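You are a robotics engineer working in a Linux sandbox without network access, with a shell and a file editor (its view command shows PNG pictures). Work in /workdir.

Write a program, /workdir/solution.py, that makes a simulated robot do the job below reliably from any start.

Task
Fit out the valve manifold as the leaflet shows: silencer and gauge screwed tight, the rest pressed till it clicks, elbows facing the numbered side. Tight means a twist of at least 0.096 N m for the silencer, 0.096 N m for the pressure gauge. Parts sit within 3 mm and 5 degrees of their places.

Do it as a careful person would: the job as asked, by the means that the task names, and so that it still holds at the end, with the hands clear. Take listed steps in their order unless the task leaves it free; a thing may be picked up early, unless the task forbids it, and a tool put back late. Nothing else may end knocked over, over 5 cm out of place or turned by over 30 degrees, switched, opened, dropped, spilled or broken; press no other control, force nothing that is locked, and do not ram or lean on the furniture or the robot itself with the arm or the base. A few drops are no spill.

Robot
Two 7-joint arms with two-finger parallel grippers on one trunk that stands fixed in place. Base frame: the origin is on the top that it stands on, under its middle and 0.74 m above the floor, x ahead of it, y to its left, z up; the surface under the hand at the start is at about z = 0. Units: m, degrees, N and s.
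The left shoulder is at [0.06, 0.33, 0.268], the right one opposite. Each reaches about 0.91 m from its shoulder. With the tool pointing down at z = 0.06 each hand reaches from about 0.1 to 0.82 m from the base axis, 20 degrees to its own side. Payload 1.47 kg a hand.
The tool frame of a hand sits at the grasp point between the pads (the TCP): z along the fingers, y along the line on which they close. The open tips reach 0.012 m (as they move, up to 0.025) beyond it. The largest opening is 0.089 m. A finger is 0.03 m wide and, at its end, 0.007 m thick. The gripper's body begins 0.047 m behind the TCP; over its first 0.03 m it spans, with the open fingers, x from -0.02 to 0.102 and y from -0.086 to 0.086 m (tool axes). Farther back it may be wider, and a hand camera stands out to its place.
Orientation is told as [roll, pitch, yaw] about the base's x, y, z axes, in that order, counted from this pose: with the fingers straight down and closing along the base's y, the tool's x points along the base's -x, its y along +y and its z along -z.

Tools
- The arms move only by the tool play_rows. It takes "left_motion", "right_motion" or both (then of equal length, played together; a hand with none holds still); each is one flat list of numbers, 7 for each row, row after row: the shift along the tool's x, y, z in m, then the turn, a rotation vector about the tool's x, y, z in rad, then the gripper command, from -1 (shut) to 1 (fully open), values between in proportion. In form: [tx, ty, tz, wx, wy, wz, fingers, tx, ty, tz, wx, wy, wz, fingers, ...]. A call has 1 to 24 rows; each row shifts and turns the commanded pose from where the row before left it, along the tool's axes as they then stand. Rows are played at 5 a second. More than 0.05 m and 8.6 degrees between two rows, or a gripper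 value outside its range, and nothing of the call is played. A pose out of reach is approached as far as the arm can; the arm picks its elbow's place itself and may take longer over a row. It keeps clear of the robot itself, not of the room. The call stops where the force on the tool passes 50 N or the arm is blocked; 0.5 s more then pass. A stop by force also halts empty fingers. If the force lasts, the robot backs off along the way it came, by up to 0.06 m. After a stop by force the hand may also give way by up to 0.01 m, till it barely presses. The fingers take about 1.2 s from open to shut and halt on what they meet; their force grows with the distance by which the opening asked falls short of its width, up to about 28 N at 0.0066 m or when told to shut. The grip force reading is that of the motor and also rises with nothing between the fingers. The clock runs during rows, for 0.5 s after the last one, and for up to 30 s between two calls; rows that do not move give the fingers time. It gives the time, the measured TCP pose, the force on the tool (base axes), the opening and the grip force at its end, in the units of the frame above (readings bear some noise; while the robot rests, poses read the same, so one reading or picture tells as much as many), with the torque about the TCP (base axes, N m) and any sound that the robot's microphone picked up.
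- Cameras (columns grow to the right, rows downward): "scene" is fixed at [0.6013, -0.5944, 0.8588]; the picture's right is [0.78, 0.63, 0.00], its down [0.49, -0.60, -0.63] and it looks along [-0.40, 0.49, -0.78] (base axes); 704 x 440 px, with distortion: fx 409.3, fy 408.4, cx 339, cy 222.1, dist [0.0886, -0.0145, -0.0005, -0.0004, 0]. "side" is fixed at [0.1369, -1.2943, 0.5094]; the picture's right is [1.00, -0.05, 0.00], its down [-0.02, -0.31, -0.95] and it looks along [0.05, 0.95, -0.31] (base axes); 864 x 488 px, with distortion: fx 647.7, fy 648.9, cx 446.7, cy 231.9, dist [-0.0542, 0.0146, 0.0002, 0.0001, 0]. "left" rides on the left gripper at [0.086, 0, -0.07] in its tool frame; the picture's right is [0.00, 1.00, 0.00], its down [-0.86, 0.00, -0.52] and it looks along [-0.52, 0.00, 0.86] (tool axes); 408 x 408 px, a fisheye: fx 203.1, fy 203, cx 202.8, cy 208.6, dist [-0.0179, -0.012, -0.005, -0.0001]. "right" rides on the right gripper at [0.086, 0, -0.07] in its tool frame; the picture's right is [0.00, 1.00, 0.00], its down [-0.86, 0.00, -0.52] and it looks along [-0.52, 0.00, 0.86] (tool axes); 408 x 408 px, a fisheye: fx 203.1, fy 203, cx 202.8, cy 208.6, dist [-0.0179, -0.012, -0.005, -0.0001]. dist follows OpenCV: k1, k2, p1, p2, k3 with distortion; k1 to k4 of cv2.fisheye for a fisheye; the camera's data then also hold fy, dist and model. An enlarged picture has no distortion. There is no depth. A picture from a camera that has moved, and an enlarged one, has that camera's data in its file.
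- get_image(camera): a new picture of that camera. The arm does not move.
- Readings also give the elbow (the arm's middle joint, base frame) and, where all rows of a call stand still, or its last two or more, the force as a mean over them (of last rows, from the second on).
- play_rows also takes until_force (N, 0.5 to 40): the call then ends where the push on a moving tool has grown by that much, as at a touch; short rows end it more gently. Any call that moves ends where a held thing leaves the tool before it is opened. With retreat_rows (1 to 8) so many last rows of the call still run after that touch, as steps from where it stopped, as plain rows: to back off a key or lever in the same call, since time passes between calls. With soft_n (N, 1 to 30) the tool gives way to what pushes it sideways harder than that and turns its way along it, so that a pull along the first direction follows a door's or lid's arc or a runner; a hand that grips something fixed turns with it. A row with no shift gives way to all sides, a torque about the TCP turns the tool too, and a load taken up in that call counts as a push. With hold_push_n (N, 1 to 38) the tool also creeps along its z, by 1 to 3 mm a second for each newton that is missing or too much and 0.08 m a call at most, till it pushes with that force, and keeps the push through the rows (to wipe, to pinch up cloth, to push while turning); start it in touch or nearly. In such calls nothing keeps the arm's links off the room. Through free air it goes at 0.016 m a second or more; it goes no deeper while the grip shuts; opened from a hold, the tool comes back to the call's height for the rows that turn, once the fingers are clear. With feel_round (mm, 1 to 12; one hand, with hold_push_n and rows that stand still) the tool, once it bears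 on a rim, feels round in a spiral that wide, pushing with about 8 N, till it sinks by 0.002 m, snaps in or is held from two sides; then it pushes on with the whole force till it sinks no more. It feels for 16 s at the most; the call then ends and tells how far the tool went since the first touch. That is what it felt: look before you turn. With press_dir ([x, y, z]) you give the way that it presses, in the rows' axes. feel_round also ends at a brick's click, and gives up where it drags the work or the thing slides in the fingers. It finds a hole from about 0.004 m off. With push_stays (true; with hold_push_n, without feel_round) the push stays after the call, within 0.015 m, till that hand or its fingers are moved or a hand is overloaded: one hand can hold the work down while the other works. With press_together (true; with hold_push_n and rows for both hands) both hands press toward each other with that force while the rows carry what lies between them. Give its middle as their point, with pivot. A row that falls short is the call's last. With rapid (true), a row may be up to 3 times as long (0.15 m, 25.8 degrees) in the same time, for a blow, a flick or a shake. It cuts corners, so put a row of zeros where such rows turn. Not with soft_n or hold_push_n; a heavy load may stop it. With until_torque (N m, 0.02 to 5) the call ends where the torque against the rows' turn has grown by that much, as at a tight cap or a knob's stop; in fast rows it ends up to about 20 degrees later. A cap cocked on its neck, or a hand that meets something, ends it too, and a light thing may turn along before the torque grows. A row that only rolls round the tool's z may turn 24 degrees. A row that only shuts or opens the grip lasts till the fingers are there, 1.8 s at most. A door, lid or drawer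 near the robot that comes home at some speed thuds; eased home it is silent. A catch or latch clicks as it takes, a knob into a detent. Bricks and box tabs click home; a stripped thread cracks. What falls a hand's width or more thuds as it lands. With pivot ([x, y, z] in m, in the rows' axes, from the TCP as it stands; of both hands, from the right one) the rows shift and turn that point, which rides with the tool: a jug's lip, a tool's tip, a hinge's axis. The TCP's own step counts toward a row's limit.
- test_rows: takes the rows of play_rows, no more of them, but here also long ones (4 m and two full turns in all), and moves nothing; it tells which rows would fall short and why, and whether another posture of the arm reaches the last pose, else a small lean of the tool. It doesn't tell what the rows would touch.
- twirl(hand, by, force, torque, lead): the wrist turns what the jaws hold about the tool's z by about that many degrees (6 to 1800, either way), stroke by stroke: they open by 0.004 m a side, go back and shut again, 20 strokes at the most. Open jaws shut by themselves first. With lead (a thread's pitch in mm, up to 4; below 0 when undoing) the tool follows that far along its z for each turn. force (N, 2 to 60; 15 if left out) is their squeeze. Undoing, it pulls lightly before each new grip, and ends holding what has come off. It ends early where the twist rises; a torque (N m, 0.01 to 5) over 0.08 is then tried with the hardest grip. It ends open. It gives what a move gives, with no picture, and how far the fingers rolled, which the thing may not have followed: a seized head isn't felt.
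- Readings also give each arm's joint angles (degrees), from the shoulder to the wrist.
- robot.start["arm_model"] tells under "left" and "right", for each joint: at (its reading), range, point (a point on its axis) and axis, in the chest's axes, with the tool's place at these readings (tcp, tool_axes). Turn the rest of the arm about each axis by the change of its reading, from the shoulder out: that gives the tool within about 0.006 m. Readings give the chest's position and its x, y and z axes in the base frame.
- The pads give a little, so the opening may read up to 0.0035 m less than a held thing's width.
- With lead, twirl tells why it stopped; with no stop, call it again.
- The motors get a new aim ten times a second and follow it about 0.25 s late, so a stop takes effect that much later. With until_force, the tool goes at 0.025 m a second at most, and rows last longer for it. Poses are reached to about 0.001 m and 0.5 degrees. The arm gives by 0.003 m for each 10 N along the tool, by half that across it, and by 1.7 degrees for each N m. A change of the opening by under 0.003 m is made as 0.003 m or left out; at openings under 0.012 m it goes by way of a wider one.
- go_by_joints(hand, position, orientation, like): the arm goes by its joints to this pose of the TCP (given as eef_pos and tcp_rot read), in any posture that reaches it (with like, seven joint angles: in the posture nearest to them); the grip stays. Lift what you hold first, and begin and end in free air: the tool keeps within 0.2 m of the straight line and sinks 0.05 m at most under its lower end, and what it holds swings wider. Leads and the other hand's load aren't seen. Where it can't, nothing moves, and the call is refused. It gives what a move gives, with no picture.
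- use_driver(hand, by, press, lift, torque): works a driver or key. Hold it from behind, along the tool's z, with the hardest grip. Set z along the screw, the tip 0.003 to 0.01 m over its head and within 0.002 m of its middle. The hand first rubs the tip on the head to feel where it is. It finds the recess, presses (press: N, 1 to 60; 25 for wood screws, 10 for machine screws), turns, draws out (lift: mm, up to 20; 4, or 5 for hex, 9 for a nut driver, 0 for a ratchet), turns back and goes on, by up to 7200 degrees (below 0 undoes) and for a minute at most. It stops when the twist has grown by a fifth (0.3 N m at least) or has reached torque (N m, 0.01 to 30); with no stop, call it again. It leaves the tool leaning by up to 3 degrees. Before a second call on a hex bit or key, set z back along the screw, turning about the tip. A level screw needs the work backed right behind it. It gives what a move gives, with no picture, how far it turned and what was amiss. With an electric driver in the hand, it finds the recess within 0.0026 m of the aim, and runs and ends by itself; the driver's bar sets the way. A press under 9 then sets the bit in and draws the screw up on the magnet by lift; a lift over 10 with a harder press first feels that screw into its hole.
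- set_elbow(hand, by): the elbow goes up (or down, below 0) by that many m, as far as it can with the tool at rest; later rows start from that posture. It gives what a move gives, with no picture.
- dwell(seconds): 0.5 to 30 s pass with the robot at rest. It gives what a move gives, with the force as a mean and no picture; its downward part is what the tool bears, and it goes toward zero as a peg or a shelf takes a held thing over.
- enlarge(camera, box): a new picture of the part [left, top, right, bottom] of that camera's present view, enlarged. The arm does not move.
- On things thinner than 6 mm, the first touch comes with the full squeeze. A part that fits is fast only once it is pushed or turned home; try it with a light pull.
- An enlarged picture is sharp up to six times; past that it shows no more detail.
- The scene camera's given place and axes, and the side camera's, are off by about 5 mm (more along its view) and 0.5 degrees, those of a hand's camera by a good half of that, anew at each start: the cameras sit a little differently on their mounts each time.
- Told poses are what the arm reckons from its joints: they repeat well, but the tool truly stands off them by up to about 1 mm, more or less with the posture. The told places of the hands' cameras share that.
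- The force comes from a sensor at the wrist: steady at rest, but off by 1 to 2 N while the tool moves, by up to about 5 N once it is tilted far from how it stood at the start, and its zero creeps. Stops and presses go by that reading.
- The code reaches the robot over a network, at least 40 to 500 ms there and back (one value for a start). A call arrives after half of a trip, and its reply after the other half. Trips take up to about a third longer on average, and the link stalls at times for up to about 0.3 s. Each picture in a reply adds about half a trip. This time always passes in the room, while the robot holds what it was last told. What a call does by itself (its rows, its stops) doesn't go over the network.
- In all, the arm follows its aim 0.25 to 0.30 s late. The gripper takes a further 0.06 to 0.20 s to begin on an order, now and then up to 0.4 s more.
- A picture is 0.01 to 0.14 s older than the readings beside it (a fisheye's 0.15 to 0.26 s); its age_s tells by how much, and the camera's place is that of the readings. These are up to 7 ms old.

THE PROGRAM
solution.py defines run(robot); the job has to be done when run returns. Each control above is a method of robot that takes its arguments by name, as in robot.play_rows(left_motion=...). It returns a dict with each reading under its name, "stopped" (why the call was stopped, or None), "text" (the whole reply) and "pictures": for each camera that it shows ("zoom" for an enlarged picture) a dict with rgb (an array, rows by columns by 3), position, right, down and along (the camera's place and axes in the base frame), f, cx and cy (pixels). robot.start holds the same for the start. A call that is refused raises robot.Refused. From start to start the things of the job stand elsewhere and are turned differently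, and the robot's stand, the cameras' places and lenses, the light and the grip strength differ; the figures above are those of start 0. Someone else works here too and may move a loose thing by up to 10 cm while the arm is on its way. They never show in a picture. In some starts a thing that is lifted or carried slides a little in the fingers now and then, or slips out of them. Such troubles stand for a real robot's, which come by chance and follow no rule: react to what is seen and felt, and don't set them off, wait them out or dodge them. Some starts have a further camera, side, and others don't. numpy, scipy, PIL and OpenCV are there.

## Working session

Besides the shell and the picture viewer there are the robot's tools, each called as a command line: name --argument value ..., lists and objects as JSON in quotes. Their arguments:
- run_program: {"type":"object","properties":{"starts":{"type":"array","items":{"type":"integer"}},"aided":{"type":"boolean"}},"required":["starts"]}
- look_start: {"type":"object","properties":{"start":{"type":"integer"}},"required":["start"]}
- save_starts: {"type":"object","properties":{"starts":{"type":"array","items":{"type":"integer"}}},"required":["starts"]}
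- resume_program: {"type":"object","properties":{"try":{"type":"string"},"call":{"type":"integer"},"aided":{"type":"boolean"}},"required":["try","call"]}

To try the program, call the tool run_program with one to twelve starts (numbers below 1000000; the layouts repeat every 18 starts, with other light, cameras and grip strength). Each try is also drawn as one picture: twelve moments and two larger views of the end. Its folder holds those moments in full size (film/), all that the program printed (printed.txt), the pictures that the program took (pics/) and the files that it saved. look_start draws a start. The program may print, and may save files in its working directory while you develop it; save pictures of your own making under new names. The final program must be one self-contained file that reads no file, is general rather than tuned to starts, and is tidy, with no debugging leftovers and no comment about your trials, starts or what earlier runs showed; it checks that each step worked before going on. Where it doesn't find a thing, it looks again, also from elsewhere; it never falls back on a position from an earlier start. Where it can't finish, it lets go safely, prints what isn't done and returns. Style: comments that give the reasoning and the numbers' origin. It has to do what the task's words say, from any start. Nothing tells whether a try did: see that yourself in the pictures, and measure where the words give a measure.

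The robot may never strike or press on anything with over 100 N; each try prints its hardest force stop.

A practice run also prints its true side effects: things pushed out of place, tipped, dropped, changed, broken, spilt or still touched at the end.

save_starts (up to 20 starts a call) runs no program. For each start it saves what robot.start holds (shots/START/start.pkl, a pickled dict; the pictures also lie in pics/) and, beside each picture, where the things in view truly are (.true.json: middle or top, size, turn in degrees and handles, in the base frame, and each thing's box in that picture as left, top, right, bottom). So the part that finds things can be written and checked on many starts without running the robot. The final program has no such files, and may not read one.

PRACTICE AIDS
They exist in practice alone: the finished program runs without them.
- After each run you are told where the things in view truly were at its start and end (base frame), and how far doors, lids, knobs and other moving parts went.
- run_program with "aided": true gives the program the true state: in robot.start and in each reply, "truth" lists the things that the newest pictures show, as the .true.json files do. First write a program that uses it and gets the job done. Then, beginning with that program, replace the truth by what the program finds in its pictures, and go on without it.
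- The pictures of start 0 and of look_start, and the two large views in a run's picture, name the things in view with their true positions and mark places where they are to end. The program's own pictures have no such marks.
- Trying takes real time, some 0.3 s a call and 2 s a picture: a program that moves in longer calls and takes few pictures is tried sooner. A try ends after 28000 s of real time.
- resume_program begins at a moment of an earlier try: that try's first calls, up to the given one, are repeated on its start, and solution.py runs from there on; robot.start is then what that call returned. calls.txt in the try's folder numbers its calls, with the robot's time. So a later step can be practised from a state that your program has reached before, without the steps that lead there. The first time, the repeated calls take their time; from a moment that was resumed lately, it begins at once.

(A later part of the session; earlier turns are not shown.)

```bash
cd /workdir/dev; cat p9_job.py
```

```text
# ---------------------------------------------------------------- the job

class Fitter:
    """Does the leaflet's steps. One arm moves at a time, while the other waits or holds still."""

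    def __init__(self, robot):
        self.body = Body(robot)
        self.bench = Bench([arm.shoulder for arm in self.body.arms.values()])
        self.planner = Planner(self.body.arms, self.bench)
        self.load = dict.fromkeys(HANDS)  # the part in each hand, with its pose in the tool's frame
        self.surveys = 0

    # ---- moving

    def check(self, hand, stopped=None):
        """Raise if the last motion was stopped or the fingers have lost their part."""
        load = self.load[hand]
        if load and self.body.width(hand) < self.body.asked[hand] + 2 * MM:
            self.load[hand] = None
            raise Trouble(f"the {load.kind.name} is no longer in the {hand} hand")
        if stopped:
            raise Trouble(f"the {hand} arm was stopped: {stopped}")

    def move(self, hand, T, within=1.0, step=0.048):
        """Go straight to T, and correct what friction in the joints leaves over (mm)."""
        for _ in range(3):
            if np.linalg.norm(self.body.tool(hand)[:3, 3] - T[:3, 3]) < within * MM \
                    and angle(inv(T) @ self.body.tool(hand)) < within:
                return
            self.check(hand, self.body.line(hand, T, step))
        if np.linalg.norm(self.body.tool(hand)[:3, 3] - T[:3, 3]) > (within + 2) * MM:
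            self.planner.barred[hand].append(T)
            raise Trouble(f"the {hand} hand does not get to {T[:3, 3].round(2)}")

    def travel(self, hand, T, within):
        """Go to T through free air. An arm that has wound itself up on the way starts afresh from where it parks."""
        body = self.body
        for afresh in (False, True):
            if afresh:
                body.line(hand, moved(body.tool(hand), Z * max(0.25 - body.tool(hand)[2, 3], 0)))
                body.posture(hand, PARKED[hand], body.arms[hand].joints(PARKED[hand]))
            path = self.planner.route(hand, body.tool(hand), body.joints(hand)[6], T,
                                      max(body.width(hand), body.asked[hand]), self.load[hand])
            self.check(hand, body.follow({hand: path}))
            if body.joints(hand)[5] > FLIPPED and np.linalg.norm((body.tool(hand) - T)[:3, 3]) < 0.03:
                break
        self.move(hand, T, within)

    def parked(self, hand):
        return np.linalg.norm(self.body.tool(hand)[:3, 3] - PARKED[hand][:3, 3]) < 0.03

    def park(self, hand, tucked=False):
        """Wait in the elbow-up posture; tucked, with the shoulder's wide housing turned to the back."""
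        body = self.body
        if not self.parked(hand):
            self.travel(hand, PARKED[hand], within=10)
        like = body.arms[hand].joints(PARKED[hand])
        if tucked:  # with the upper arm upright, the first and the third joint turn about one line
            like[[0, 2]] = -170, like[0] + 170
        if abs(body.joints(hand)[0] - like[0]) > 20:
            body.posture(hand, PARKED[hand], like)

    def swing_out(self, hand, T):
        """Go to T and swing the folded elbow aside, away from the trunk, where the wrist has room to twirl."""
        self.park(hand)  # this sets the shoulder's angles straight, which drift on the way
        self.go(hand, T)
        self.body.posture(hand, T, self.body.arms[hand].joints(T) + (28, -5, -45, 0, -45, 5, 0))
        self.check(hand)

    def go(self, hand, T, within=3.0):
        """Travel to T, with the other arm out of the way unless it holds a part out."""
        body, other = self.body, OTHER[hand]
        if not self.load[other]:
            near = np.linalg.norm((T[:3, 3] - body.arms[other].shoulder)[:2]) < 0.28
            self.park(other, tucked=near or body.joints(other)[0] < -140)
        if self.parked(hand):
            self.park(hand)
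        self.travel(hand, T, within)

    # ---- looking

    def survey(self):
        """Look over the whole table, each time from other places, and enter all the loose parts."""
        body, bench = self.body, self.bench
        x, views = (0.29, 0.35, 0.25)[self.surveys % 3], []
        self.surveys += 1
        for hand in HANDS:
            body.asked[hand] = WIDEST
            for y in (-0.02, 0.21, 0.44, 0.67):  # the camera rides 0.086 m nearer to the middle
                self.go(hand, pose(PARKED[hand][:3, :3], (x, SIDE[hand] * y, 0.3)), within=10)
                views.append(body.picture(hand))
            if not body.eyes[hand].calibrated:
                body.eyes[hand].learn_mat([view.data["rgb"] for view in views[-4:]])
                body.eyes[hand].calibrate(body.picture(hand, (95, 140, 311, 356)), body.width(hand))
        if bench.manifold is None:
            bench.manifold = find_manifold(views)
            if bench.manifold is None:
                raise Trouble("the manifold is not to be seen")
            lay_out(bench, views)
        bench.loose = []
        for view in views:
            find_parts(Chart(view), bench)

    def look(self, thing, plan):
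        """Look at a part from close by, with the hand that is to take it, and enter what is there.

        Returns that hand, and the part as now seen, or None if it shows from none of three sides.
        """
        body, bench = self.body, self.bench
        for turned in (0, 180, 90):
            hand, T = self.planner.lookout(thing, plan, turned)
            body.asked[hand] = WIDEST
            self.go(hand, T)
            chart = Chart(body.close_up(hand, thing.middle + 0.055 * CORNERS @ T[:3, :3].T))
            bench.loose = [other for other in bench.loose if other is not thing and not chart.shows(other)]
            find_parts(chart, bench)
            seen = min((other for other in bench.loose if other.kind is thing.kind and chart.shows(other)),
                       key=lambda other: np.linalg.norm(other.middle - thing.middle), default=None)
            if seen and (seen.kind is not PLATE or labelled(chart.view, seen.pose)):
                break
        return hand, seen

    # ---- handling

    def feel_down(self, hand, T, force=4):
        """Go the last 25 mm to T slowly enough to stop at a touch. Returns how much is left."""
        self.move(hand, T @ shift(z=-0.025), within=0.7)
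        touched = self.body.line(hand, T, step=0.003, until_force=force)
        self.check(hand)
        left = apply(inv(self.body.tool(hand)), T[:3, 3])[2]
        if left > 2 * MM and not touched:
            self.planner.barred[hand].append(T)
        return left

    def close(self, hand, kind, grasp):
        """Squeeze fully: the fingers are asked for 10 mm less than the part's width."""
        self.body.grip(hand, max(grasp.width - 10 * MM, 0))
        self.load[hand] = Thing(kind, inv(grasp.tool))
        self.check(hand)

    def release(self, hand, opening, pushing=False):
        """Open the fingers, which also ends a push, and draw back."""
        body, self.load[hand] = self.body, None
        body.grip(hand, opening)
        if pushing:  # the arm's aim is still up to 15 mm deep and 9 mm aside; a soft row sets it on the hand again
            body.follow({hand: [body.tool(hand)]}, soft_n=3)
        self.move(hand, body.tool(hand) @ shift(z=-BACK), within=5)

    def reach_for(self, plan):
        hand, thing, T = plan.hand, plan.thing, plan.thing.pose @ plan.grasp.tool
        self.body.asked[hand] = plan.opening
        self.go(hand, T @ shift(z=-BACK))
        if self.feel_down(hand, T) > 2 * MM:
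            self.planner.barred[hand].append(T)  # so that the next go is a different one
            raise Trouble(f"the fingers met something on their way to the {thing.kind.name}")
        self.bench.loose.remove(thing)

    def pick(self, plan):
        hand, kind = plan.hand, plan.thing.kind
        self.close(hand, kind, plan.grasp)
        if not plan.aside and abs(self.body.width(hand) - plan.grasp.width) > 3 * MM:
            raise Trouble(f"the {kind.name} does not lie as it seemed to")
        self.move(hand, self.body.tool(hand) @ shift(z=-BACK), within=5, step=0.02)

    def shove(self, plan):
        self.body.line(plan.hand, plan.aside.pose @ plan.grasp.tool, step=0.005, until_force=8)
        self.move(plan.hand, self.body.tool(plan.hand) @ shift(z=-BACK), within=5)
        self.bench.enter(plan.aside)

    def put_aside(self, plan):
        hand, T = plan.hand, plan.aside.pose @ plan.grasp.tool
        self.go(hand, moved(T, BACK * Z))
        self.feel_down(hand, T, force=3)
        self.release(hand, plan.opening)
        self.bench.enter(plan.aside)

    def lay_down(self, hand):
        """Leave what a hand holds on the mat, to be picked up afresh."""
        body = self.body
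        T = self.planner.laying(hand, self.load[hand], body.width(hand), body.tool(hand)[:3, 3])
        self.go(hand, moved(T, BACK * Z))
        self.feel_down(hand, T, force=3)
        self.release(hand, body.width(hand) + 12 * MM)

    def hand_over(self, giver, taker):
        body, load = self.body, self.load[giver]
        kind, grasp = load.kind, taking(load.kind)
        self.go(giver, self.planner.meeting(giver, load.pose @ grasp.tool), within=1)
        part = body.tool(giver) @ load.pose
        body.asked[taker] = WIDEST
        self.go(taker, part @ grasp.tool @ shift(z=-BACK), within=1)
        # The giver's pads centre the part along its x; between them it may have slid and swung.
        view = body.close_up(taker, apply(part, kind.middle + 1.6 * (kind.points - kind.middle)))
        pinch = part @ shift(z=max(kind.give[0], 8 * MM))
        seen, share = refit_held(kind.solids, part, pinch, X, view, (0.7, 3, 2, 6, 0.5, 0.5),
                                 [(hand_outline(body.width(giver)), body.tool(giver))])
        _, across, up = apply(inv(pinch) @ seen @ inv(part), pinch[:3, 3]) * (share > 0.4)
        part = part @ shift(0, across, up)
        # Fingers that come 15 mm wide on either side set a swung part straight as they close.
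        body.grip(taker, min(grasp.width + 30 * MM, 0.056))
        if self.feel_down(taker, part @ shift(z=max(-up - MM, 0)) @ grasp.tool) > 4 * MM:
            raise Trouble(f"the {taker} hand met something on its way to the {kind.name}")
        self.check(giver)
        self.close(taker, kind, grasp)
        self.load[taker].pose[2, 3] = (inv(body.tool(taker)) @ part)[2, 3]
        self.release(giver, WIDEST)
        self.park(giver)

    # ---- fitting

    def aim(self, hand, place):
        """From one picture of both, where the part's place truly is and how it sits in the fingers."""
        body, bench, load, tool = self.body, self.bench, self.load[hand], self.body.tool(hand)
        near = apply(place, load.kind.middle * (1, 1, 0)) + 0.04 * CORNERS
        view = body.close_up(hand, np.vstack([near, apply(tool, load.points)]))
        fingers = (hand_solids(body.width(hand))[:6], tool)
        part, share = refit_held(load.kind.solids, tool @ load.pose, tool @ shift(z=0.015), Y, view,
                                 (2, 0.5, 1, 0.5, 1.5, 0.5), [fingers])
        if share < 0.35 or (inv(load.pose) @ inv(tool) @ part)[2, 2] < math.cos(math.radians(7)):
            raise Trouble(f"the {load.kind.name} sits askew in the fingers")
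        if load.kind is PLATE and not labelled(view, part):
            raise Trouble("the blanking plate is held the wrong way round")
        load.pose = inv(tool) @ part
        manifold, share = refit(MANIFOLD[1:] + PEGS, bench.manifold, place, [view],
                                (2, 2, 0.3, 0.1, 0.1, 0.5), (12, 8, 4, 2),
                                [fingers, (load.kind.solids, part)] + bench.standing()[1:])
        return manifold @ inv(bench.manifold) @ place if share > 0.3 else place

    def push(self, hand, force, **options):
        """Push straight down with that force, which is reached in two seconds and outlasts the call.

        A stretched arm bends sideways under its own push, with up to half that force, unless it is soft.
        """
        tool = self.body.tool(hand)
        self.body.follow({hand: [tool] * 12}, hold_push_n=force, press_dir=(-tool[2, :3]).tolist(), **options)
        self.check(hand)

    def set_in(self, hand):
        """Bring the held part into its hole or onto its pegs. Returns its pose when home.

        Once in, a fitting stands 1.3 mm short of home, a thread 4 mm and a valve up to 6 mm; on a rim, 8 or more.
        """
        body, load = self.body, self.load[hand]
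        kind = load.kind
        grasp = Grasp(inv(load.pose) @ shift(z=tips(body.width(hand))), body.width(hand))
        planned = self.planner.fitting(hand, kind, grasp, self.bench.heights())
        if planned is None:
            raise Trouble(f"the place of the {kind.name} is not free")
        rim = self.bench.fixed.at(apply(planned, kind.skin[kind.skin[:, 2] < MM] * 1.5)).max() - planned[2, 3]
        over = moved(planned, (rim + 0.02) * Z) @ inv(load.pose)
        if kind.thread and body.arms[hand].joints(over)[3] > FOLDED:
            self.swing_out(hand, moved(over, 0.1 * Z))
        self.go(hand, over, within=1)
        for _ in range(3):
            place = self.aim(hand, planned)
            self.move(hand, moved(place, (rim + 0.002) * Z) @ inv(load.pose), within=0.5)
            for force, options in ((8, {}), (10, {"feel_round": 4})):
                self.push(hand, force, **options)
                off = inv(place) @ body.tool(hand) @ load.pose
                if off[2, 3] < 6 * MM and np.hypot(*off[:2, 3]) < 4 * MM:  # farther aside, it has only tipped over
                    if angle(off) > 2.5:  # feeling round can tilt the tool, and a valve clicks in as it leans
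                        self.move(hand, moved(place, off[2, 3] * Z) @ inv(load.pose))
                    return place
            self.move(hand, moved(body.tool(hand), 0.02 * Z))
        raise Trouble(f"the {kind.name} does not go into its place")

    def sight(self, hand, kind, place, guesses, sigma):
        """How a part stands off its place, by the one of these guesses at it that a close-up bears out best."""
        body = self.body
        view = body.close_up(hand, apply(place, kind.middle + 1.6 * (kind.points - kind.middle)))
        screens = [(hand_solids(body.width(hand))[:6], body.tool(hand)),
                   ([solid for solid in MANIFOLD if not solid.mark], self.bench.manifold)]
        fits = [refit(kind.solids, place @ guess, place, [view], sigma, (16, 10, 6, 3, 2), screens)
                for guess in guesses]
        best = max(share for _, share in fits)
        return next(inv(place) @ seen for seen, share in fits if share > best - 0.05)  # the likelier ones come first

    def press_home(self, hand, kind, place):
        """Press harder and harder until the part clicks. Returns whether it did."""
        body, opening = self.body, kind.take[2] + 12 * MM
        for force in (18, 24, 30):
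            if not body.clicked:
                self.push(hand, force, soft_n=3)
        raised = [shift(z=up * MM) for up in (0, 8, 16)]  # in its place, on the pegs or on the rim
        if not body.clicked and self.sight(hand, kind, place, raised, (0.5, 0.5, 3, 1, 1, 1))[2, 3] > 4 * MM:
            raise Trouble(f"the {kind.name} slid in the fingers and is not in its place")
        self.release(hand, opening, pushing=True)  # under the push, since a slight pull undoes a fitting
        x = kind.take[0]
        top = apply(place, (x, 0, kind.skin[np.abs(kind.skin[:, 0] - x) < 16 * MM, 2].max()))
        for force in (30, 38):  # what slides or tilts in the grip is pressed by the shut fingertips
            if not body.clicked:
                T = frame(-Z, body.tool(hand)[:3, 0], top) @ shift(z=-tips(0))
                body.grip(hand, 0)
                if not -2 < self.feel_down(hand, T @ shift(z=4 * MM)) / MM - 4 < 7.5:  # how far its top stands proud
                    raise Trouble(f"the {kind.name} has not stayed in its place")
                self.push(hand, force, soft_n=3)
                self.release(hand, opening, pushing=True)
        return body.clicked

    def true_up(self, thing):
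        """See that a part which has clicked stands true, to 3 of the 5 degrees allowed.

        A knock swivels an elbow in its port or tilts a valve on its pegs; fingers that close on it set it right.
        """
        body, kind, grasp = self.body, thing.kind, taking(thing.kind)
        T = thing.pose @ grasp.tool
        hand = min(nearest_hands(thing), key=lambda hand: (not self.planner.reaches(hand, T), self.parked(hand)))
        axis, guesses = (Z, (0, 15, -15, 30, -30)) if kind is ELBOW else (X, (0, 7, -7))
        self.go(hand, T @ shift(z=-BACK))

        def stands():
            off = self.sight(hand, kind, thing.pose, [turn(axis, by) for by in guesses], (1, 1, 0.5, *(0.5 + 9 * axis)))
            return abs(math.degrees(rotvec(off) @ axis)) < 3

        if stands():
            return
        body.grip(hand, 0.044 if kind is ELBOW else 0.036)  # as wide as its neighbours allow
        if self.feel_down(hand, T) > 2 * MM:
            raise Trouble(f"the fingers met something on their way to a fitted {kind.name}")
        body.clicked = True
        body.grip(hand, grasp.width - 10 * MM)
        self.push(hand, 15, soft_n=3)
        if not self.press_home(hand, kind, thing.pose):
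            raise Stuck(f"a fitted {kind.name} has come undone and does not click again")
        if not stands():
            raise Trouble(f"a fitted {kind.name} does not stand true")

    def screw_home(self, hand, kind, place):
        """Turn the part in until the twist is half as much again as the 0.096 N m that count as tight.

        Returns whether it got so. The thread has three turns of 1.3 mm.
        """
        body, width = self.body, self.body.width(hand)
        # The part stands in its hole by itself, while the tool's axis is set on the thread's.
        self.push(hand, 3, soft_n=3)
        body.grip(hand, width + 8 * MM)
        self.load[hand], tool = None, body.tool(hand)
        tool = frame(-Z, tool[:3, 0], (*place[:2, 3], tool[2, 3]))
        self.move(hand, tool, within=0.5)
        rolled, tight, cramped = 0, False, body.arms[hand].joints(tool)[3] > FOLDED
        for _ in range(24):
            if cramped:  # twirling draws the elbow in again, so it is swung out for each third of a turn
                body.call("set_elbow", hand=hand, by=-0.1)
            reply = body.call("twirl", hand=hand, by=120 if cramped else 1260, force=25, torque=0.15, lead=1.3)
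            if body.width(hand) < width / 2:
                raise Trouble(f"the {kind.name} has come out of its hole")
            rolled += reply["fingers rolled"]
            tight = "torque asked for" in str(reply["stopped"])
            if tight and rolled < 360:  # bound within the first turn: it is crossed, so undo it
                body.call("twirl", hand=hand, by=-rolled - 90, force=25, lead=-1.3)
                rolled, tight = 0, False
            elif tight or rolled > 3600:
                break
            elif reply["stopped"]:  # the arm has run out of room
                self.release(hand, width + 12 * MM)
                self.swing_out(hand, moved(tool, 0.12 * Z))
                self.move(hand, moved(tool, 0.02 * Z))
                self.move(hand, tool, within=0.5)
                cramped = True
            elif rolled > 1800:  # it should be home by now; a light pull tells whether the thread has taken
                self.close(hand, kind, Grasp(inv(place) @ body.tool(hand) @ shift(z=tips(width)), width))
                if not body.line(hand, moved(body.tool(hand), 6 * MM * Z), step=0.002, until_force=6):
                    raise Trouble(f"the thread of the {kind.name} has not taken")
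                self.load[hand] = None
        self.release(hand, width + 12 * MM)
        return tight

    def insert(self, hand):
        kind, self.body.clicked = self.load[hand].kind, False
        place = self.set_in(hand)
        if not (self.screw_home if kind.thread else self.press_home)(hand, kind, place):
            raise Stuck(f"the {kind.name} is in its place but does not {'get tight' if kind.thread else 'click'}")
        self.bench.fitted.append(Thing(kind, place))
        if kind in MOVABLE:
            self.true_up(self.bench.fitted[-1])

    # ---- the steps

    def choose(self, kind):
        """A plan for a part of that kind, made after a close look by the hand that is to act.

        First comes any part that would be shut in later, then one that has fallen on the manifold.
        """
        hand, seen, looked, shut_in = None, None, [], self.planner.shut_in
        for looks in range(10):
            things = sorted((thing for thing in self.bench.loose if thing.kind is kind or shut_in(thing)),
                            key=lambda thing: (thing is not seen, not shut_in(thing),
                                               thing.middle[2] < MANIFOLD_TOP, -thing.score))
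            plan = next(filter(None, map(self.planner.plan, things)), None)
            if plan and plan.thing is seen and (plan.hand == hand or looks > 1):
                return plan
            thing = plan.thing if plan else next((thing for thing in things if thing not in looked), None)
            if thing is None:
                break
            hand, seen = self.look(thing, plan)
            # A poor sight may have been a shadow, and so may one between the valves.
            if seen is None and thing.kind is kind and thing.score > 0.3 and thing.middle[2] < MANIFOLD_TOP:
                raise Trouble(f"the {thing.kind.name} is not where it was")
            looked.append(seen)
        self.planner.barred = {hand: [] for hand in HANDS}  # what has failed once is better than nothing
        raise Trouble(f"no {kind.name} is found that a hand can take")

    def step(self, kind):
        """One go at a step: it ends with the part fitted, or shifted to where it can be taken."""
        plan = self.choose(kind)
        self.reach_for(plan)
        if not plan.opening:
            return self.shove(plan)
        self.pick(plan)
        if plan.aside:
            return self.put_aside(plan)
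        if plan.fitter != plan.hand:
            self.hand_over(plan.hand, plan.fitter)
        return self.insert(plan.fitter)

    def clear(self):
        """Empty the hands that are at work and take them away, an empty one first."""
        body = self.body
        for hand in sorted(HANDS, key=lambda hand: (self.parked(hand), self.load[hand] is not None)):
            if body.tool(hand)[2, 3] < 0.18:  # it may be round a part, on the bench or in the other hand
                if not self.load[hand]:
                    body.grip(hand, body.width(hand) + 8 * MM)
                self.check(hand, body.line(hand, body.tool(hand) @ shift(z=-BACK)))
            if self.load[hand]:
                self.lay_down(hand)
            self.park(hand)

    @staticmethod
    def insist(action, *arguments):
        """Whether an action gets done without trouble in three goes."""
        for _ in range(3):
            try:
                action(*arguments)
                return True
            except Trouble as trouble:
                print(trouble)
        return False

    def work(self):
        """The steps in their order. After any trouble the hands are cleared and the table is surveyed anew."""
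        fitted, goes, surveyed = self.bench.fitted, [0] * len(STEPS), False
        while len(fitted) < len(STEPS) and goes[len(fitted)] < 20:
            kind, _, where = STEPS[len(fitted)]
            goes[len(fitted)] += 1
            try:
                if not surveyed:
                    self.clear()
                    self.survey()
                    surveyed = True
                self.step(kind)
            except Trouble as trouble:
                print(f"{kind.name} {where}: {trouble}")
                surveyed = False
                if isinstance(trouble, Stuck):
                    break
        undone = [f"{kind.name} {where}" for kind, _, where in STEPS[len(fitted):]]
        if not undone and self.insist(self.clear):  # the later steps may have knocked a part
            undone = [f"straightening the {kind.name} {where}" for thing, (kind, _, where) in zip(fitted, STEPS)
                      if kind in MOVABLE and not self.insist(self.true_up, thing)]
        if not self.insist(self.clear):
            undone.append("clearing the hands")
        print("Not done: " + ", ".join(undone) if undone else "All parts are fitted.")


def run(robot):
    Fitter(robot).work()
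```

```bash
cd /workdir/dev; python3 ax.py 048_start2031 l 740 760; sed -n '750,762p' ../runs/048_start2031/calls.txt | cut -c1-400; ls ../runs/048_start2031 ../runs/048_start2031/film; cat ax.py; cat lib.py
```

```text
740 enlarg  None None F T None w None   
741 play_r  [0.4592, 0.0653, 0.1336] [45.0, 0.5, 179.9] F [0.5, -1.4, 0.6] T [0.23, 0.06, -0.06] w 0.056   
742 play_r  [0.46, 0.0398, 0.109] [45.1, -0.1, 179.9] F [0.2, -1.2, 0.2] T [0.18, 0.02, -0.03] w 0.056   
743 play_r  [0.4598, 0.0409, 0.1098] [45.0, 0.5, -179.6] F [0.1, -1.6, 0.3] T [0.21, 0.01, -0.01] w 0.056   
744 play_r  [0.4609, 0.0409, 0.1087] [45.1, -0.1, 179.9] F [0.2, -1.9, 0.7] T [0.3, 0.01, -0.02] w 0.056   
745 play_r {'until_': 4} [0.4596, 0.0216, 0.0921] [45.1, 0.5, 179.8] F [0.6, -1.6, 0.3] T [0.22, 0.08, -0.07] w 0.056   
746 play_r  [0.4597, 0.0221, 0.0918] [45.0, 0.5, 179.9] F [0.5, -0.1, 0.7] T [0.18, 0.09, -0.03] w 0.0392   
747 play_r  [0.4596, 0.0217, 0.0919] [45.0, 0.5, 179.8] F [0.2, -1.4, 0.6] T [0.24, 0.03, -0.03] w 0.0392   
748 play_r  [0.4596, 0.0217, 0.0918] [45.0, 0.5, 179.8] F [0.3, -1.4, 0.7] T [0.24, 0.04, -0.04] w 0.0392   
749 play_r  [0.4596, 0.0216, 0.0919] [45.0, 0.5, 179.8] F [0.4, -1.5, 0.7] T [0.25, 0.05, -0.04] w 0.0392   
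750 play_r  [0.4596, 0.0217, 0.0917] [45.0, 0.5, 179.8] F [0.3, -1.5, 0.7] T [0.25, 0.04, -0.03] w 0.0392   
751 go_by_ {'hand': 'right'} [0.4596, 0.0217, 0.0916] [45.0, 0.5, 179.8] F [0.3, -1.5, 0.6] T [0.25, 0.04, -0.03] w 0.0392   
752 play_r  [0.2494, -0.0721, 0.0978] [0.5, 0.1, 180.0] F [-0.3, -1.7, 0.2] T [0.26, -0.05, 0.0] w 0.0392   
753 enlarg  None None F T None w None   
754 play_r  [0.2465, -0.0707, 0.0832] [-0.1, -0.4, -179.5] F [0.0, -1.7, 0.2] T [0.26, 0.0, 0.0] w 0.0392   
755 play_r {'hold_p': 8} [0.2467, -0.0712, 0.0831] [-0.2, -0.5, -179.6] F [-1.0, 0.7, 7.5] T [0.37, 0.08, -0.01] w 0.0392   
756 play_r {'hold_p': 10, 'feel_r': 4} [0.2492, -0.0714, 0.0791] [1.0, -0.2, -179.8] F [-0.4, -1.5, 0.8] T [0.27, -0.02, 0.02] w 0.0392  ['stopped in row 12 (left hand): it sank and bears again, or is held from two sides; the com'] 
757 play_r  [0.2488, -0.0714, 0.0809] [0.9, -0.5, -179.8] F [0.2, -2.0, 0.0] T [0.32, 0.07, -0.02] w 0.0392  ['stopped in row 1 (left hand): the force on the tool passed its limit at 50 N (the readings'] 
758 play_r  [0.2481, -0.0711, 0.0843] [1.2, -0.8, -179.7] F [0.2, -2.3, -0.1] T [0.26, 0.04, 0.0] w 0.0392  ['stopped in row 2 (left hand): the force on the tool passed its limit at 50 N (the readings'] 
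759 play_r  [0.2484, -0.0686, 0.1432] [1.3, -0.8, -179.7] F [0.0, -1.6, 0.4] T [0.27, 0.0, 0.0] w 0.03  ['stopped in row 2 (left hand): the held thing left the tool; the commanded pose is now the '] 
760 play_r  [0.2486, -0.0689, 0.1435] [1.3, -0.8, -179.7] F [-0.1, -1.9, 0.5] T [0.3, -0.02, 0.0] w 0.038   
750 2045.3 s play_rows
751 2048.2 s go_by_joints
752 2051.3 s play_rows
753 2051.4 s enlarge
754 2054.2 s play_rows
755 2057.3 s play_rows
756 2067.4 s play_rows
757 2068.5 s play_rows
758 2069.5 s play_rows
759 2070.6 s play_rows
760 2071.8 s play_rows
761 2072.9 s play_rows
762 2078.7 s play_rows
../runs/048_start2031:
calls.txt
film
film.png
log.pkl
pics
printed.txt
solution.py
trace.txt

../runs/048_start2031/film:
00_0s.png
01_85s.png
02_144s.png
03_299s.png
04_473s.png
05_775s.png
06_1124s.png
07_1414s.png
08_1771s.png
09_2421s.png
10_2991s.png
11_3675s.png
import pickle,sys,glob,re
D=pickle.load(open(glob.glob('/workdir/runs/%s*/log.pkl'%sys.argv[1])[-1],'rb')); h={'l':'left','r':'right'}[sys.argv[2]]
for n,c,a,t in D['all']:
    if int(sys.argv[3])<=n<=int(sys.argv[4]):
        d=dict(l.split(': ',1) for l in t.split('\n') if ': ' in l)
        f=[v for k,v in d.items() if k.startswith(h+'_contact')]
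        print(n,c[:6],{k[:6]:v for k,v in a.items() if k not in('press_dir','position','orientation','like','box','camera')} or '',d.get(h+'_eef_pos'),d.get(h+'_tcp_rot'),'F',*f,'T',d.get(h+'_torque'),'w',d.get(h+'_grip_width'),d.get('heard',''),[l[:90] for l in t.split('\n') if l.startswith('stopped')] or '',d.get(h+'_joint angles') if len(sys.argv)>5 else '')
import glob,pickle,sys,time,json
src=''.join(open(f).read() for f in sorted(glob.glob('/workdir/dev/p[0-9]*.py')))
exec(compile(src,'sol','exec'))
def L(f): return pickle.load(open(f,'rb'))
def survey(s,run='*'):
    D=L(glob.glob(f'/workdir/runs/{run}_start{s}/survey.pkl')[-1]); st=D['start']
    eyes={h:Eye(st['pictures'][h],tool_pose(st[h+'_eef_pos'],st[h+'_tcp_rot'])) for h in HANDS}
    V={(v['h'],v['tag']):View(v['pic'],pose(v['pose'][1],v['pose'][0]),eyes[v['h']]) for v in D['views']}
    return D,eyes,V
PAL=np.array([[60,110,80],[0,0,0],[255,255,255],[255,0,0],[0,255,0],[0,0,255],[255,180,0]],np.float32)
def overlay(view,solids,T,screens=(),k=2,im=None,reach=3):
    if im is None: im=cv2.resize(np.clip(255*(view.rgb/255)**0.75,0,255).astype(np.uint8),None,fx=k,fy=k,interpolation=cv2.INTER_CUBIC)
    P,N,C=rims(view,solids,T,screens)
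    if len(P):
        uv=view.pixels(P,T); off,st=edges(view,uv,N,C,reach)
        for a,o,s in zip(uv,off,st):
            cv2.circle(im,tuple(((a+0.5)*k-0.5).round().astype(int).tolist()),1,(255,255,0) if abs(o)<1.5 and s>0.1 else (255,0,255),-1)
    return im
def sheet(ims,cols,f='/tmp/a.png',scale=1):
    h=max(i.shape[0] for i in ims); w=max(i.shape[1] for i in ims); n=-(-len(ims)//cols)
    W=np.zeros((h*n,w*cols,3),np.uint8)
    for k,i in enumerate(ims): W[k//cols*h:k//cols*h+i.shape[0],k%cols*w:k%cols*w+i.shape[1]]=i
    cv2.imwrite(f,cv2.resize(W,None,fx=scale,fy=scale,interpolation=cv2.INTER_AREA)[...,::-1])
KIND={k.name:k for k,_,_ in STEPS}
def logged(run):
    D=L(glob.glob(f'/workdir/runs/{run}*/log.pkl')[-1]); st=D['start']
    eyes={h:Eye(st['pictures'][h],tool_pose(st[h+'_eef_pos'],st[h+'_tcp_rot'])) for h in HANDS} if 'left' in st['pictures'] and 'right' in st['pictures'] else None
    for h,e in eyes.items(): e.mount=D['mounts'][h]; e.mat=D['mats'][h]
    for v in D['views']: v['view']=View(v['pic'],v['tool'],eyes[v['h']])
    return D,{v['n']:v for v in D['views']}
def show(v,k=1): return cv2.resize(np.clip(255*(v.rgb/255)**0.75,0,255).astype(np.uint8),None,fx=k,fy=k,interpolation=cv2.INTER_CUBIC)
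def bench_of(D,v):
    B=Bench([Arm(D['start'],h).shoulder for h in HANDS]); B.manifold=v['manifold']
    lay_out(B,[w['view'] for w in D['views'][:10] if w['who']=='survey' and w['pic'].get('model')=='fisheye'])
    B.fitted=[Thing(KIND[n],T) for n,T in v['fitted']]; B.loose=[Thing(KIND[n],T,d,s) for n,T,d,s in v['loose']]
    return B
def classmap(v):
    c=v.classes(v.smooth)[...,:7]; return (c@PAL/np.maximum(c.sum(-1,keepdims=True),1)).astype(np.uint8)
def cached(s,W={}):
    if not W: W.update(L('/tmp/worlds.pkl'))
    w=W[s]; arms={h:Arm(w['start'],h) for h in HANDS}; B=Bench([a.shoulder for a in arms.values()])
    B.manifold,B.fixed.z,B.top=w['manifold'],w['fixed'],w['top']; B.loose=[Thing(KIND[n],T,d,s) for n,T,d,s in w['loose']]
    return B,Planner(arms,B)
```

```bash
cd /workdir/dev; cat p4_parts.py p5_arm.py
```

```text
# ---------------------------------------------------------------- the gripper

WIDEST = 0.0888


def tips(width):
    """How far the fingertips reach beyond the TCP: they ride on links 55 mm long."""
    return math.sqrt(0.055 ** 2 - (width / 2 - 0.0089) ** 2) - 0.030


def hand_outline(width):
    """What a camera sees of a gripper: the pads, the fingers and the edge of its body."""
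    def slab(side, half, inner, outer, end, radius):
        arc = [(half - radius + radius * math.cos(a), end - radius + radius * math.sin(a))
               for a in np.radians([0, 30, 60, 90])] + [(half, -37)]
        return Solid(DARK, [(s * x, side * (width / 2 / MM + y), tips(width) / MM + z)
                            for x, z in arc for s in (-1, 1) for y in (inner, outer)])

    return [slab(side, *size) for side in (-1, 1)
            for size in ((14.6, -0.2, 1.8, -0.95, 2.7), (16, 1.3, 6.2, 0, 3.9), (16, 1.3, 7.4, -9.2, 0.5))] \
        + [box(LIGHT, (5, 24.7), (-24, 24), (-76, -46.5))]


def hand_boxes(width):
    """Boxes (mm, tool frame) that hold the fingers, and those that hold the rest of the hand."""
    w, t = width / 2 / MM, tips(width) / MM
    fingers = [((-16, 16), sorted((side * w, side * (w + thick))), (t - top, t - bottom))
               for side in (-1, 1) for thick, bottom, top in ((6.5, 0, 9), (13, 9, 25), (21, 25, 45))]
    links = 53 + 0.8 * w
    return fingers, [((-20, 20), (-links, links), (-77, t - 45)),
                     ((-28, 28), (-52, 52), (-77, -46)),
                     ((-38, 38), (-52, 52), (-150, -77)),
                     ((20, 102), (-22, 22), (-90, -54)),    # the camera on its stalk
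                     ((-56, -30), (-25, 25), (-120, -78)),  # the connector
                     ((-48, 48), (-48, 48), (-280, -150))]  # the wrist


def hand_solids(width):
    return [box(DARK, *sides) for sides in sum(hand_boxes(width), [])]


@functools.lru_cache(maxsize=None)
def hand_cloud(millimetres, margin):
    """Points all over the hand at that opening, with the fingers widened by the margin (mm)."""
    def skin(sides, grow, spacing):
        axes = [np.linspace(a - g, b + g, int((b - a + 2 * g) / spacing) + 2) for (a, b), g in zip(sides, grow)]
        grid = np.stack(np.meshgrid(*axes), -1).reshape(-1, 3)
        return grid[((grid == grid.min(0)) | (grid == grid.max(0))).sum(1) >= 1]

    fingers, rest = hand_boxes(millimetres * MM)
    return np.vstack([skin(sides, (margin, margin, 0), 5) for sides in fingers]
                     + [skin(sides, [margin + 3] * 3, 20) for sides in rest]) * MM


# ---------------------------------------------------------------- the parts

class Kind:
    """A sort of part. Its frame: z up and x toward the back as it is fitted, origin underneath.

    rests: the directions in that frame that can point down, the usual ones first.
    give: where along z the hand holds it that picks it off its side, and its width across x there.
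    take: x and z of the fingertips of the hand that fits it, and its width across y there.
    """

    def __init__(self, name, solids, rests, give, take, round_=False, thread=False):
        self.name, self.solids, self.rests = name, solids, [unit(rest) for rest in rests]
        self.give, self.take = np.array(give) * MM, np.array(take) * MM
        self.round, self.thread = round_, thread
        self.points = np.vstack([solid.points for solid in solids])
        self.middle = (self.points.min(0) + self.points.max(0)) / 2
        # Its main colours, and a third of the least area (mm2) that these cover in any view.
        bulk = max(solids, key=lambda solid: ConvexHull(solid.points).volume)
        self.colours = [solid.colour for solid in solids if solid is bulk or solid.mark]
        self.least = np.prod(np.sort(np.ptp(bulk.points, axis=0) / MM)[:2]) / 3

    def skin(self):
        """Points all over its surface, about 2 mm apart."""
        points = [self.points]
        for solid in self.solids:
            for a, b, c in solid.points[ConvexHull(solid.points).simplices]:
                count = int(max(map(np.linalg.norm, (b - a, c - a, c - b))) / (2 * MM)) + 1
                points.append([a + ((b - a) * i + (c - a) * j) / count
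                               for i in range(count + 1) for j in range(count + 1 - i)])
        points = np.vstack(points)
        return points[np.unique(np.rint(points / (1.5 * MM)), axis=0, return_index=True)[1]]

    def resting(self, down, yaw, at):
        """Its pose with that direction down and its middle over a point of the ground."""
        T = turn(Z, yaw) @ inv(frame(-down, X if abs(down[0]) < 0.9 else Z))
        return moved(T, at - apply(T, self.middle) * (1, 1, 0) + Z * (self.points @ down).max())


def valve(name, colour):
    return Kind(name, [box(colour, (-36, 36), (-10, 10), (0, 28)), box(DARK, (9.2, 35.8), (-9.7, 9.7), (28, 46))],
                [Y, -Y, -Z, (-18, 0, 45), X, -X], give=(13, 72), take=(-12, 9, 20))


def block(xs, ys, top):
    return [box(STEEL, xs, ys, (-32, top)), box(LIGHT, xs, ys, (top, top + 0.01), mark=True)]


# All sizes are in mm, measured on close-ups from the hands' cameras.
BLUE_VALVE, RED_VALVE, GREEN_VALVE = valve("blue valve", BLUE), valve("red valve", RED), valve("green valve", GREEN)
PLATE = Kind("blanking plate",
             [box(DARK, (-36, 36), (-10, 10), (0, 18)), box(LIGHT, (24, 31.3), (-7.2, 7.2), (18, 18.1), mark=True)],
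             [-Z, Y, -Y, Z], give=(6, 72), take=(-14, 7, 20))
ELBOW = Kind("elbow",
             [lathe(STEEL, [(0, 6.6), (0.7, 7.6), (16, 7.6)]), lathe(DARK, [(16, 13.5), (40, 13.5), (42, 9.6)]),
              lathe(DARK, [(0, 12.6), (18, 12.6)], (0, 0, 33.6), -X),
              lathe(BLUE, [(18, 14.1), (22, 14.1)], (0, 0, 33.6), -X)],
             [Y, -Y, Z], give=(-2, 8), take=(-4, 19.5, 13.5))
STOPPER = Kind("stopper",
               [lathe(RED, [(0, 6.8), (0.6, 7.8), (16, 7.8)]),
                lathe(RED, [(16, 11.8), (17.5, 14.8), (32.5, 14.8), (34, 11.8)])],
               [Y, Z, -Z], give=(-2, 8), take=(0, 19.5, 14.8), round_=True)
SILENCER = Kind("silencer",
                [lathe(BRASS, [(0, 11), (1, 12.4), (8, 12.4)]), lathe(BRASS, [(8, 19.4), (16.3, 19.4)], sides=6),
                 lathe(BRASS, [(16.3, 16), (30, 16), (43.8, 11.9)])],
                [Y, -Z, Z], give=(1, 18.5), take=(0, 20, 16), round_=True, thread=True)
GAUGE = Kind("gauge",
             [lathe(BRASS, [(0, 11), (1, 12.4), (8, 12.4)]), lathe(BRASS, [(8, 16), (19, 16)]),
              lathe(DARK, [(19, 39.6), (39.3, 39.6)], sides=32), lathe(LIGHT, [(39.3, 36), (39.4, 36)], mark=True)],
             [-Z, (0, 0.8, -0.6), Y, Z], give=(29, 40), take=(0, 22, 40), round_=True, thread=True)
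MOVABLE = (BLUE_VALVE, RED_VALVE, GREEN_VALVE, ELBOW)  # these stand tall, and still yield after their click

# The manifold's frame lies in the middle of its top, with the numbered side toward -x.
MANIFOLD_TOP = 0.032
STATION = {number: 45 * (3 - number) for number in range(1, 6)}  # y, from the left to the right
MANIFOLD = block((-60, 60), (-175, 175), 0) \
    + [box(DARK, (-14.8, 54.8), (y - 9.4, y + 9.4), (0, 0.3), mark=True) for y in STATION.values()] \
    + [lathe(BRASS, [(0, 16), (7, 16)], (-45, y, 0)) for y in STATION.values()] \
    + [lathe(DARK, [(0, 13), (0.1, 13)], (0, y, 0), mark=True) for y in (-148, 148)]
PEGS = [lathe(STEEL, [(0, across), (6, across), (8.3, across - 3)], (x, y, 0), mark=True)
        for y in STATION.values() for x, across in ((-2, 10), (42, 6))]
FLANGES = [box(DARK, (-56, 56), sorted((175 * side, 194 * side)), (-32, -26)) for side in (-1, 1)] \
    + [lathe(DARK, [(-26, 9), (-22, 9)], (x, 185 * side, 0)) for side in (-1, 1) for x in (-40, 40)]
HOLDER = block((-26.5, 85), (-433, -233), -10)  # the block bolted down beside it

# The leaflet's steps in their order, each with the part's place (mm) in the manifold's frame.
STEPS = [(kind, (20, STATION[number], 0), f"at station {number}") for kind, number in
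         ((BLUE_VALVE, 1), (RED_VALVE, 2), (BLUE_VALVE, 3), (GREEN_VALVE, 5), (PLATE, 4))] \
    + [(kind, (-45, STATION[number], -9), f"in port {number}") for kind, number in
       ((ELBOW, 1), (ELBOW, 2), (ELBOW, 3), (ELBOW, 5), (STOPPER, 4))] \
    + [(SILENCER, (0, -148, -8), "in the right-hand hole"), (GAUGE, (0, 148, -8), "in the left-hand hole")]


# ---------------------------------------------------------------- arms

FOLDED = 172  # the elbow's angle beyond which it is near its stop at 181 degrees
FLIPPED = -30  # plans bend the wrist back by 20 degrees at most; beyond this it has flipped over


class Arm:
    """One arm's kinematics. Plans keep the third joint at 0, which is the elbow-up posture."""

    def __init__(self, start, hand):
        model = start["arm_model"][hand]
        chest = pose(np.array(start["chest axes"]).T, start["chest position"])
        self.at, self.range = np.array(model["at"]), np.array(model["range"])
        self.points = apply(chest, model["point"])
        self.axes = np.array(model["axis"]) @ chest[:3, :3].T
        self.tool = chest @ pose(Rotation.from_matrix(np.array(model["tool_axes"]).T).as_matrix(), model["tcp"])
        self.shoulder = self.points[0]

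    def forward(self, joints):
        """The tool's pose, and a point and the axis of each joint."""
        T, points, axes = np.eye(4), [], []
        for point, axis, change in zip(self.points, self.axes, np.radians(joints - self.at)):
            points.append(apply(T, point))
            axes.append(T[:3, :3] @ axis)
            R = cv2.Rodrigues(axis * change)[0]
            T = T @ pose(R, point - R @ point)
        return T @ self.tool, np.array(points), np.array(axes)

    def joints(self, T):
        """Joint angles for a tool pose by damped Newton steps, limits aside; None if too far."""
        wrist = apply(T, (0, 0, -0.25)) - self.shoulder
        q = np.array([self.axes[0, 2] * math.degrees(math.atan2(wrist[1], wrist[0])), 0, 0, 120, 0, 60, 0.0])
        now = self.forward(q)
        q[6] = math.degrees(now[2][6] @ rotvec(T @ inv(now[0])))
        free = [0, 1, 3, 4, 5, 6]
        for _ in range(30):
            now, points, axes = self.forward(q)
            error = np.r_[T[:3, 3] - now[:3, 3], 0.3 * rotvec(T @ inv(now))]
            if np.linalg.norm(error) < 2e-4:
                return (q + 180) % 360 - 180 + 360 * (np.arange(7) == 3) * (q > 180)
            J = np.vstack([np.cross(axes, now[:3, 3] - points).T, 0.3 * axes.T])[:, free]
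            step = np.degrees(J.T @ np.linalg.solve(J @ J.T + 1e-4 * np.eye(6), error))
            q[free] += step * min(1, 30 / np.abs(step).max())
        return None

    def allows(self, joints, folded):
        """Whether each joint has some room left, the wrist's roll the most, and the elbow is still bent.

        Where it has to, the arm gets 20 mm nearer to its own foot by swinging its folded elbow aside.
        """
        room = np.minimum(joints - self.range[:, 0], self.range[:, 1] - joints)
        return joints[3] > 35 and bool(np.all(room > (4, 4, 4, -2.5 if folded else 3, 4, 4, 15)))

    def spine(self, joints):
        """Points along the middle of the arm, from its foot to the gripper's body."""
        T, points, _ = self.forward(joints)
        knots = np.vstack([self.shoulder * (1, 1, 0), points[[0, 3, 5, 6]], apply(T, (0, 0, -0.09))])
        return np.concatenate([np.linspace(a, b, 5) for a, b in zip(knots, knots[1:])])


def straight(start, end, step=0.048, swing=8.3):
    """Poses from just after start to end, close enough to be one row each."""
    change = inv(start) @ end
    count = math.ceil(max(np.linalg.norm(change[:3, 3]) / step, angle(change) / swing, 1e-6))
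    whole = np.r_[change[:3, 3], rotvec(change)]
    return [start @ twist(whole * k / count) for k in range(1, count + 1)]


def paced(poses):
    """As few of these closely spaced poses, after the first, as keep each step within a row."""
    path = poses[:1]
    for this, following in zip(poses, poses[1:]):
        if len(straight(path[-1], following)) > 1:
            path += straight(path[-1], this)
    return path[1:] + straight(path[-1], poses[-1])


class Body:
    """The robot's controls in terms of poses, with the latest readings."""

    def __init__(self, robot):
        self.robot, self.state = robot, dict(robot.start)
        self.arms = {hand: Arm(robot.start, hand) for hand in HANDS}
        self.eyes = {hand: Eye(robot.start["pictures"][hand], self.tool(hand)) for hand in HANDS}
        self.asked = {hand: self.width(hand) for hand in HANDS}
        self.clicked = False  # whether a part has been heard to snap in, and not to pop out again

    def call(self, control, **arguments):
        try:
            reply = getattr(self.robot, control)(**arguments)
        except self.robot.Refused as refusal:
            raise Trouble(f"{control} was refused: {refusal}")
        self.state.update(reply)
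        heard = str(reply.get("heard", ""))
        if "snap" in heard or "pop" in heard:
            self.clicked = heard.rfind("snap") > heard.rfind("pop")
        return reply

    def tool(self, hand):
        return tool_pose(self.state[hand + "_eef_pos"], self.state[hand + "_tcp_rot"])

    def width(self, hand):
        return self.state[hand + "_grip_width"]

    def joints(self, hand):
        return np.array(self.state[hand + "_joint angles"])

    def rows(self, hand, path):
        grip = float(np.clip(2 * self.asked[hand] / WIDEST - 1, -1, 1))
        steps = [inv(a) @ b for a, b in zip([self.tool(hand)] + path, path)]
        return [[*map(float, step[:3, 3]), *map(float, rotvec(step)), grip] for step in steps]

    def follow(self, paths, **options):
        """Play one path for each hand named. Returns why the motion was stopped, or None."""
        count = max(map(len, paths.values()))
        rows = {hand: self.rows(hand, path + path[-1:] * (count - len(path))) for hand, path in paths.items()}
        for first in range(0, count, 24):
            motions = {hand + "_motion": sum(own[first:first + 24], []) for hand, own in rows.items()}
            if self.call("play_rows", **motions, **options)["stopped"]:
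                break
        return self.state["stopped"]

    def line(self, hand, T, step=0.048, **options):
        return self.follow({hand: straight(self.tool(hand), T, step)}, **options)

    def posture(self, hand, T, like):
        """Go by the joints to T, in the posture nearest to these angles."""
        rpy = Rotation.from_matrix(T[:3, :3] @ DOWN).as_euler("xyz", degrees=True)
        self.call("go_by_joints", hand=hand, position=T[:3, 3].tolist(), orientation=rpy.tolist(), like=like.tolist())

    def grip(self, hand, width):
        self.asked[hand] = width
        self.follow({hand: [self.tool(hand)]})

    def picture(self, hand, box=None):
        """The hand camera's whole view, or the part in a box of its pixels, enlarged."""
        if box is None:
            picture = self.call("get_image", camera=hand)["pictures"][hand]
        else:
            picture = self.call("enlarge", camera=hand, box=[int(v) for v in box])["pictures"]["zoom"]
        return View(picture, self.tool(hand), self.eyes[hand])

    def close_up(self, hand, points):
        """An enlarged picture of the points, up to the six times that stay sharp."""
        eye = self.eyes[hand]
        uv = pixels(eye.lens, apply(inv(self.tool(hand) @ eye.mount), points))
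        half = np.clip(np.ptp(uv, axis=0).max() / 2, eye.size / 12, eye.size / 3)
        middle = np.clip((uv.min(0) + uv.max(0)) / 2, half, eye.size - 1 - half)
        return self.picture(hand, np.r_[middle - half, middle + half])
```

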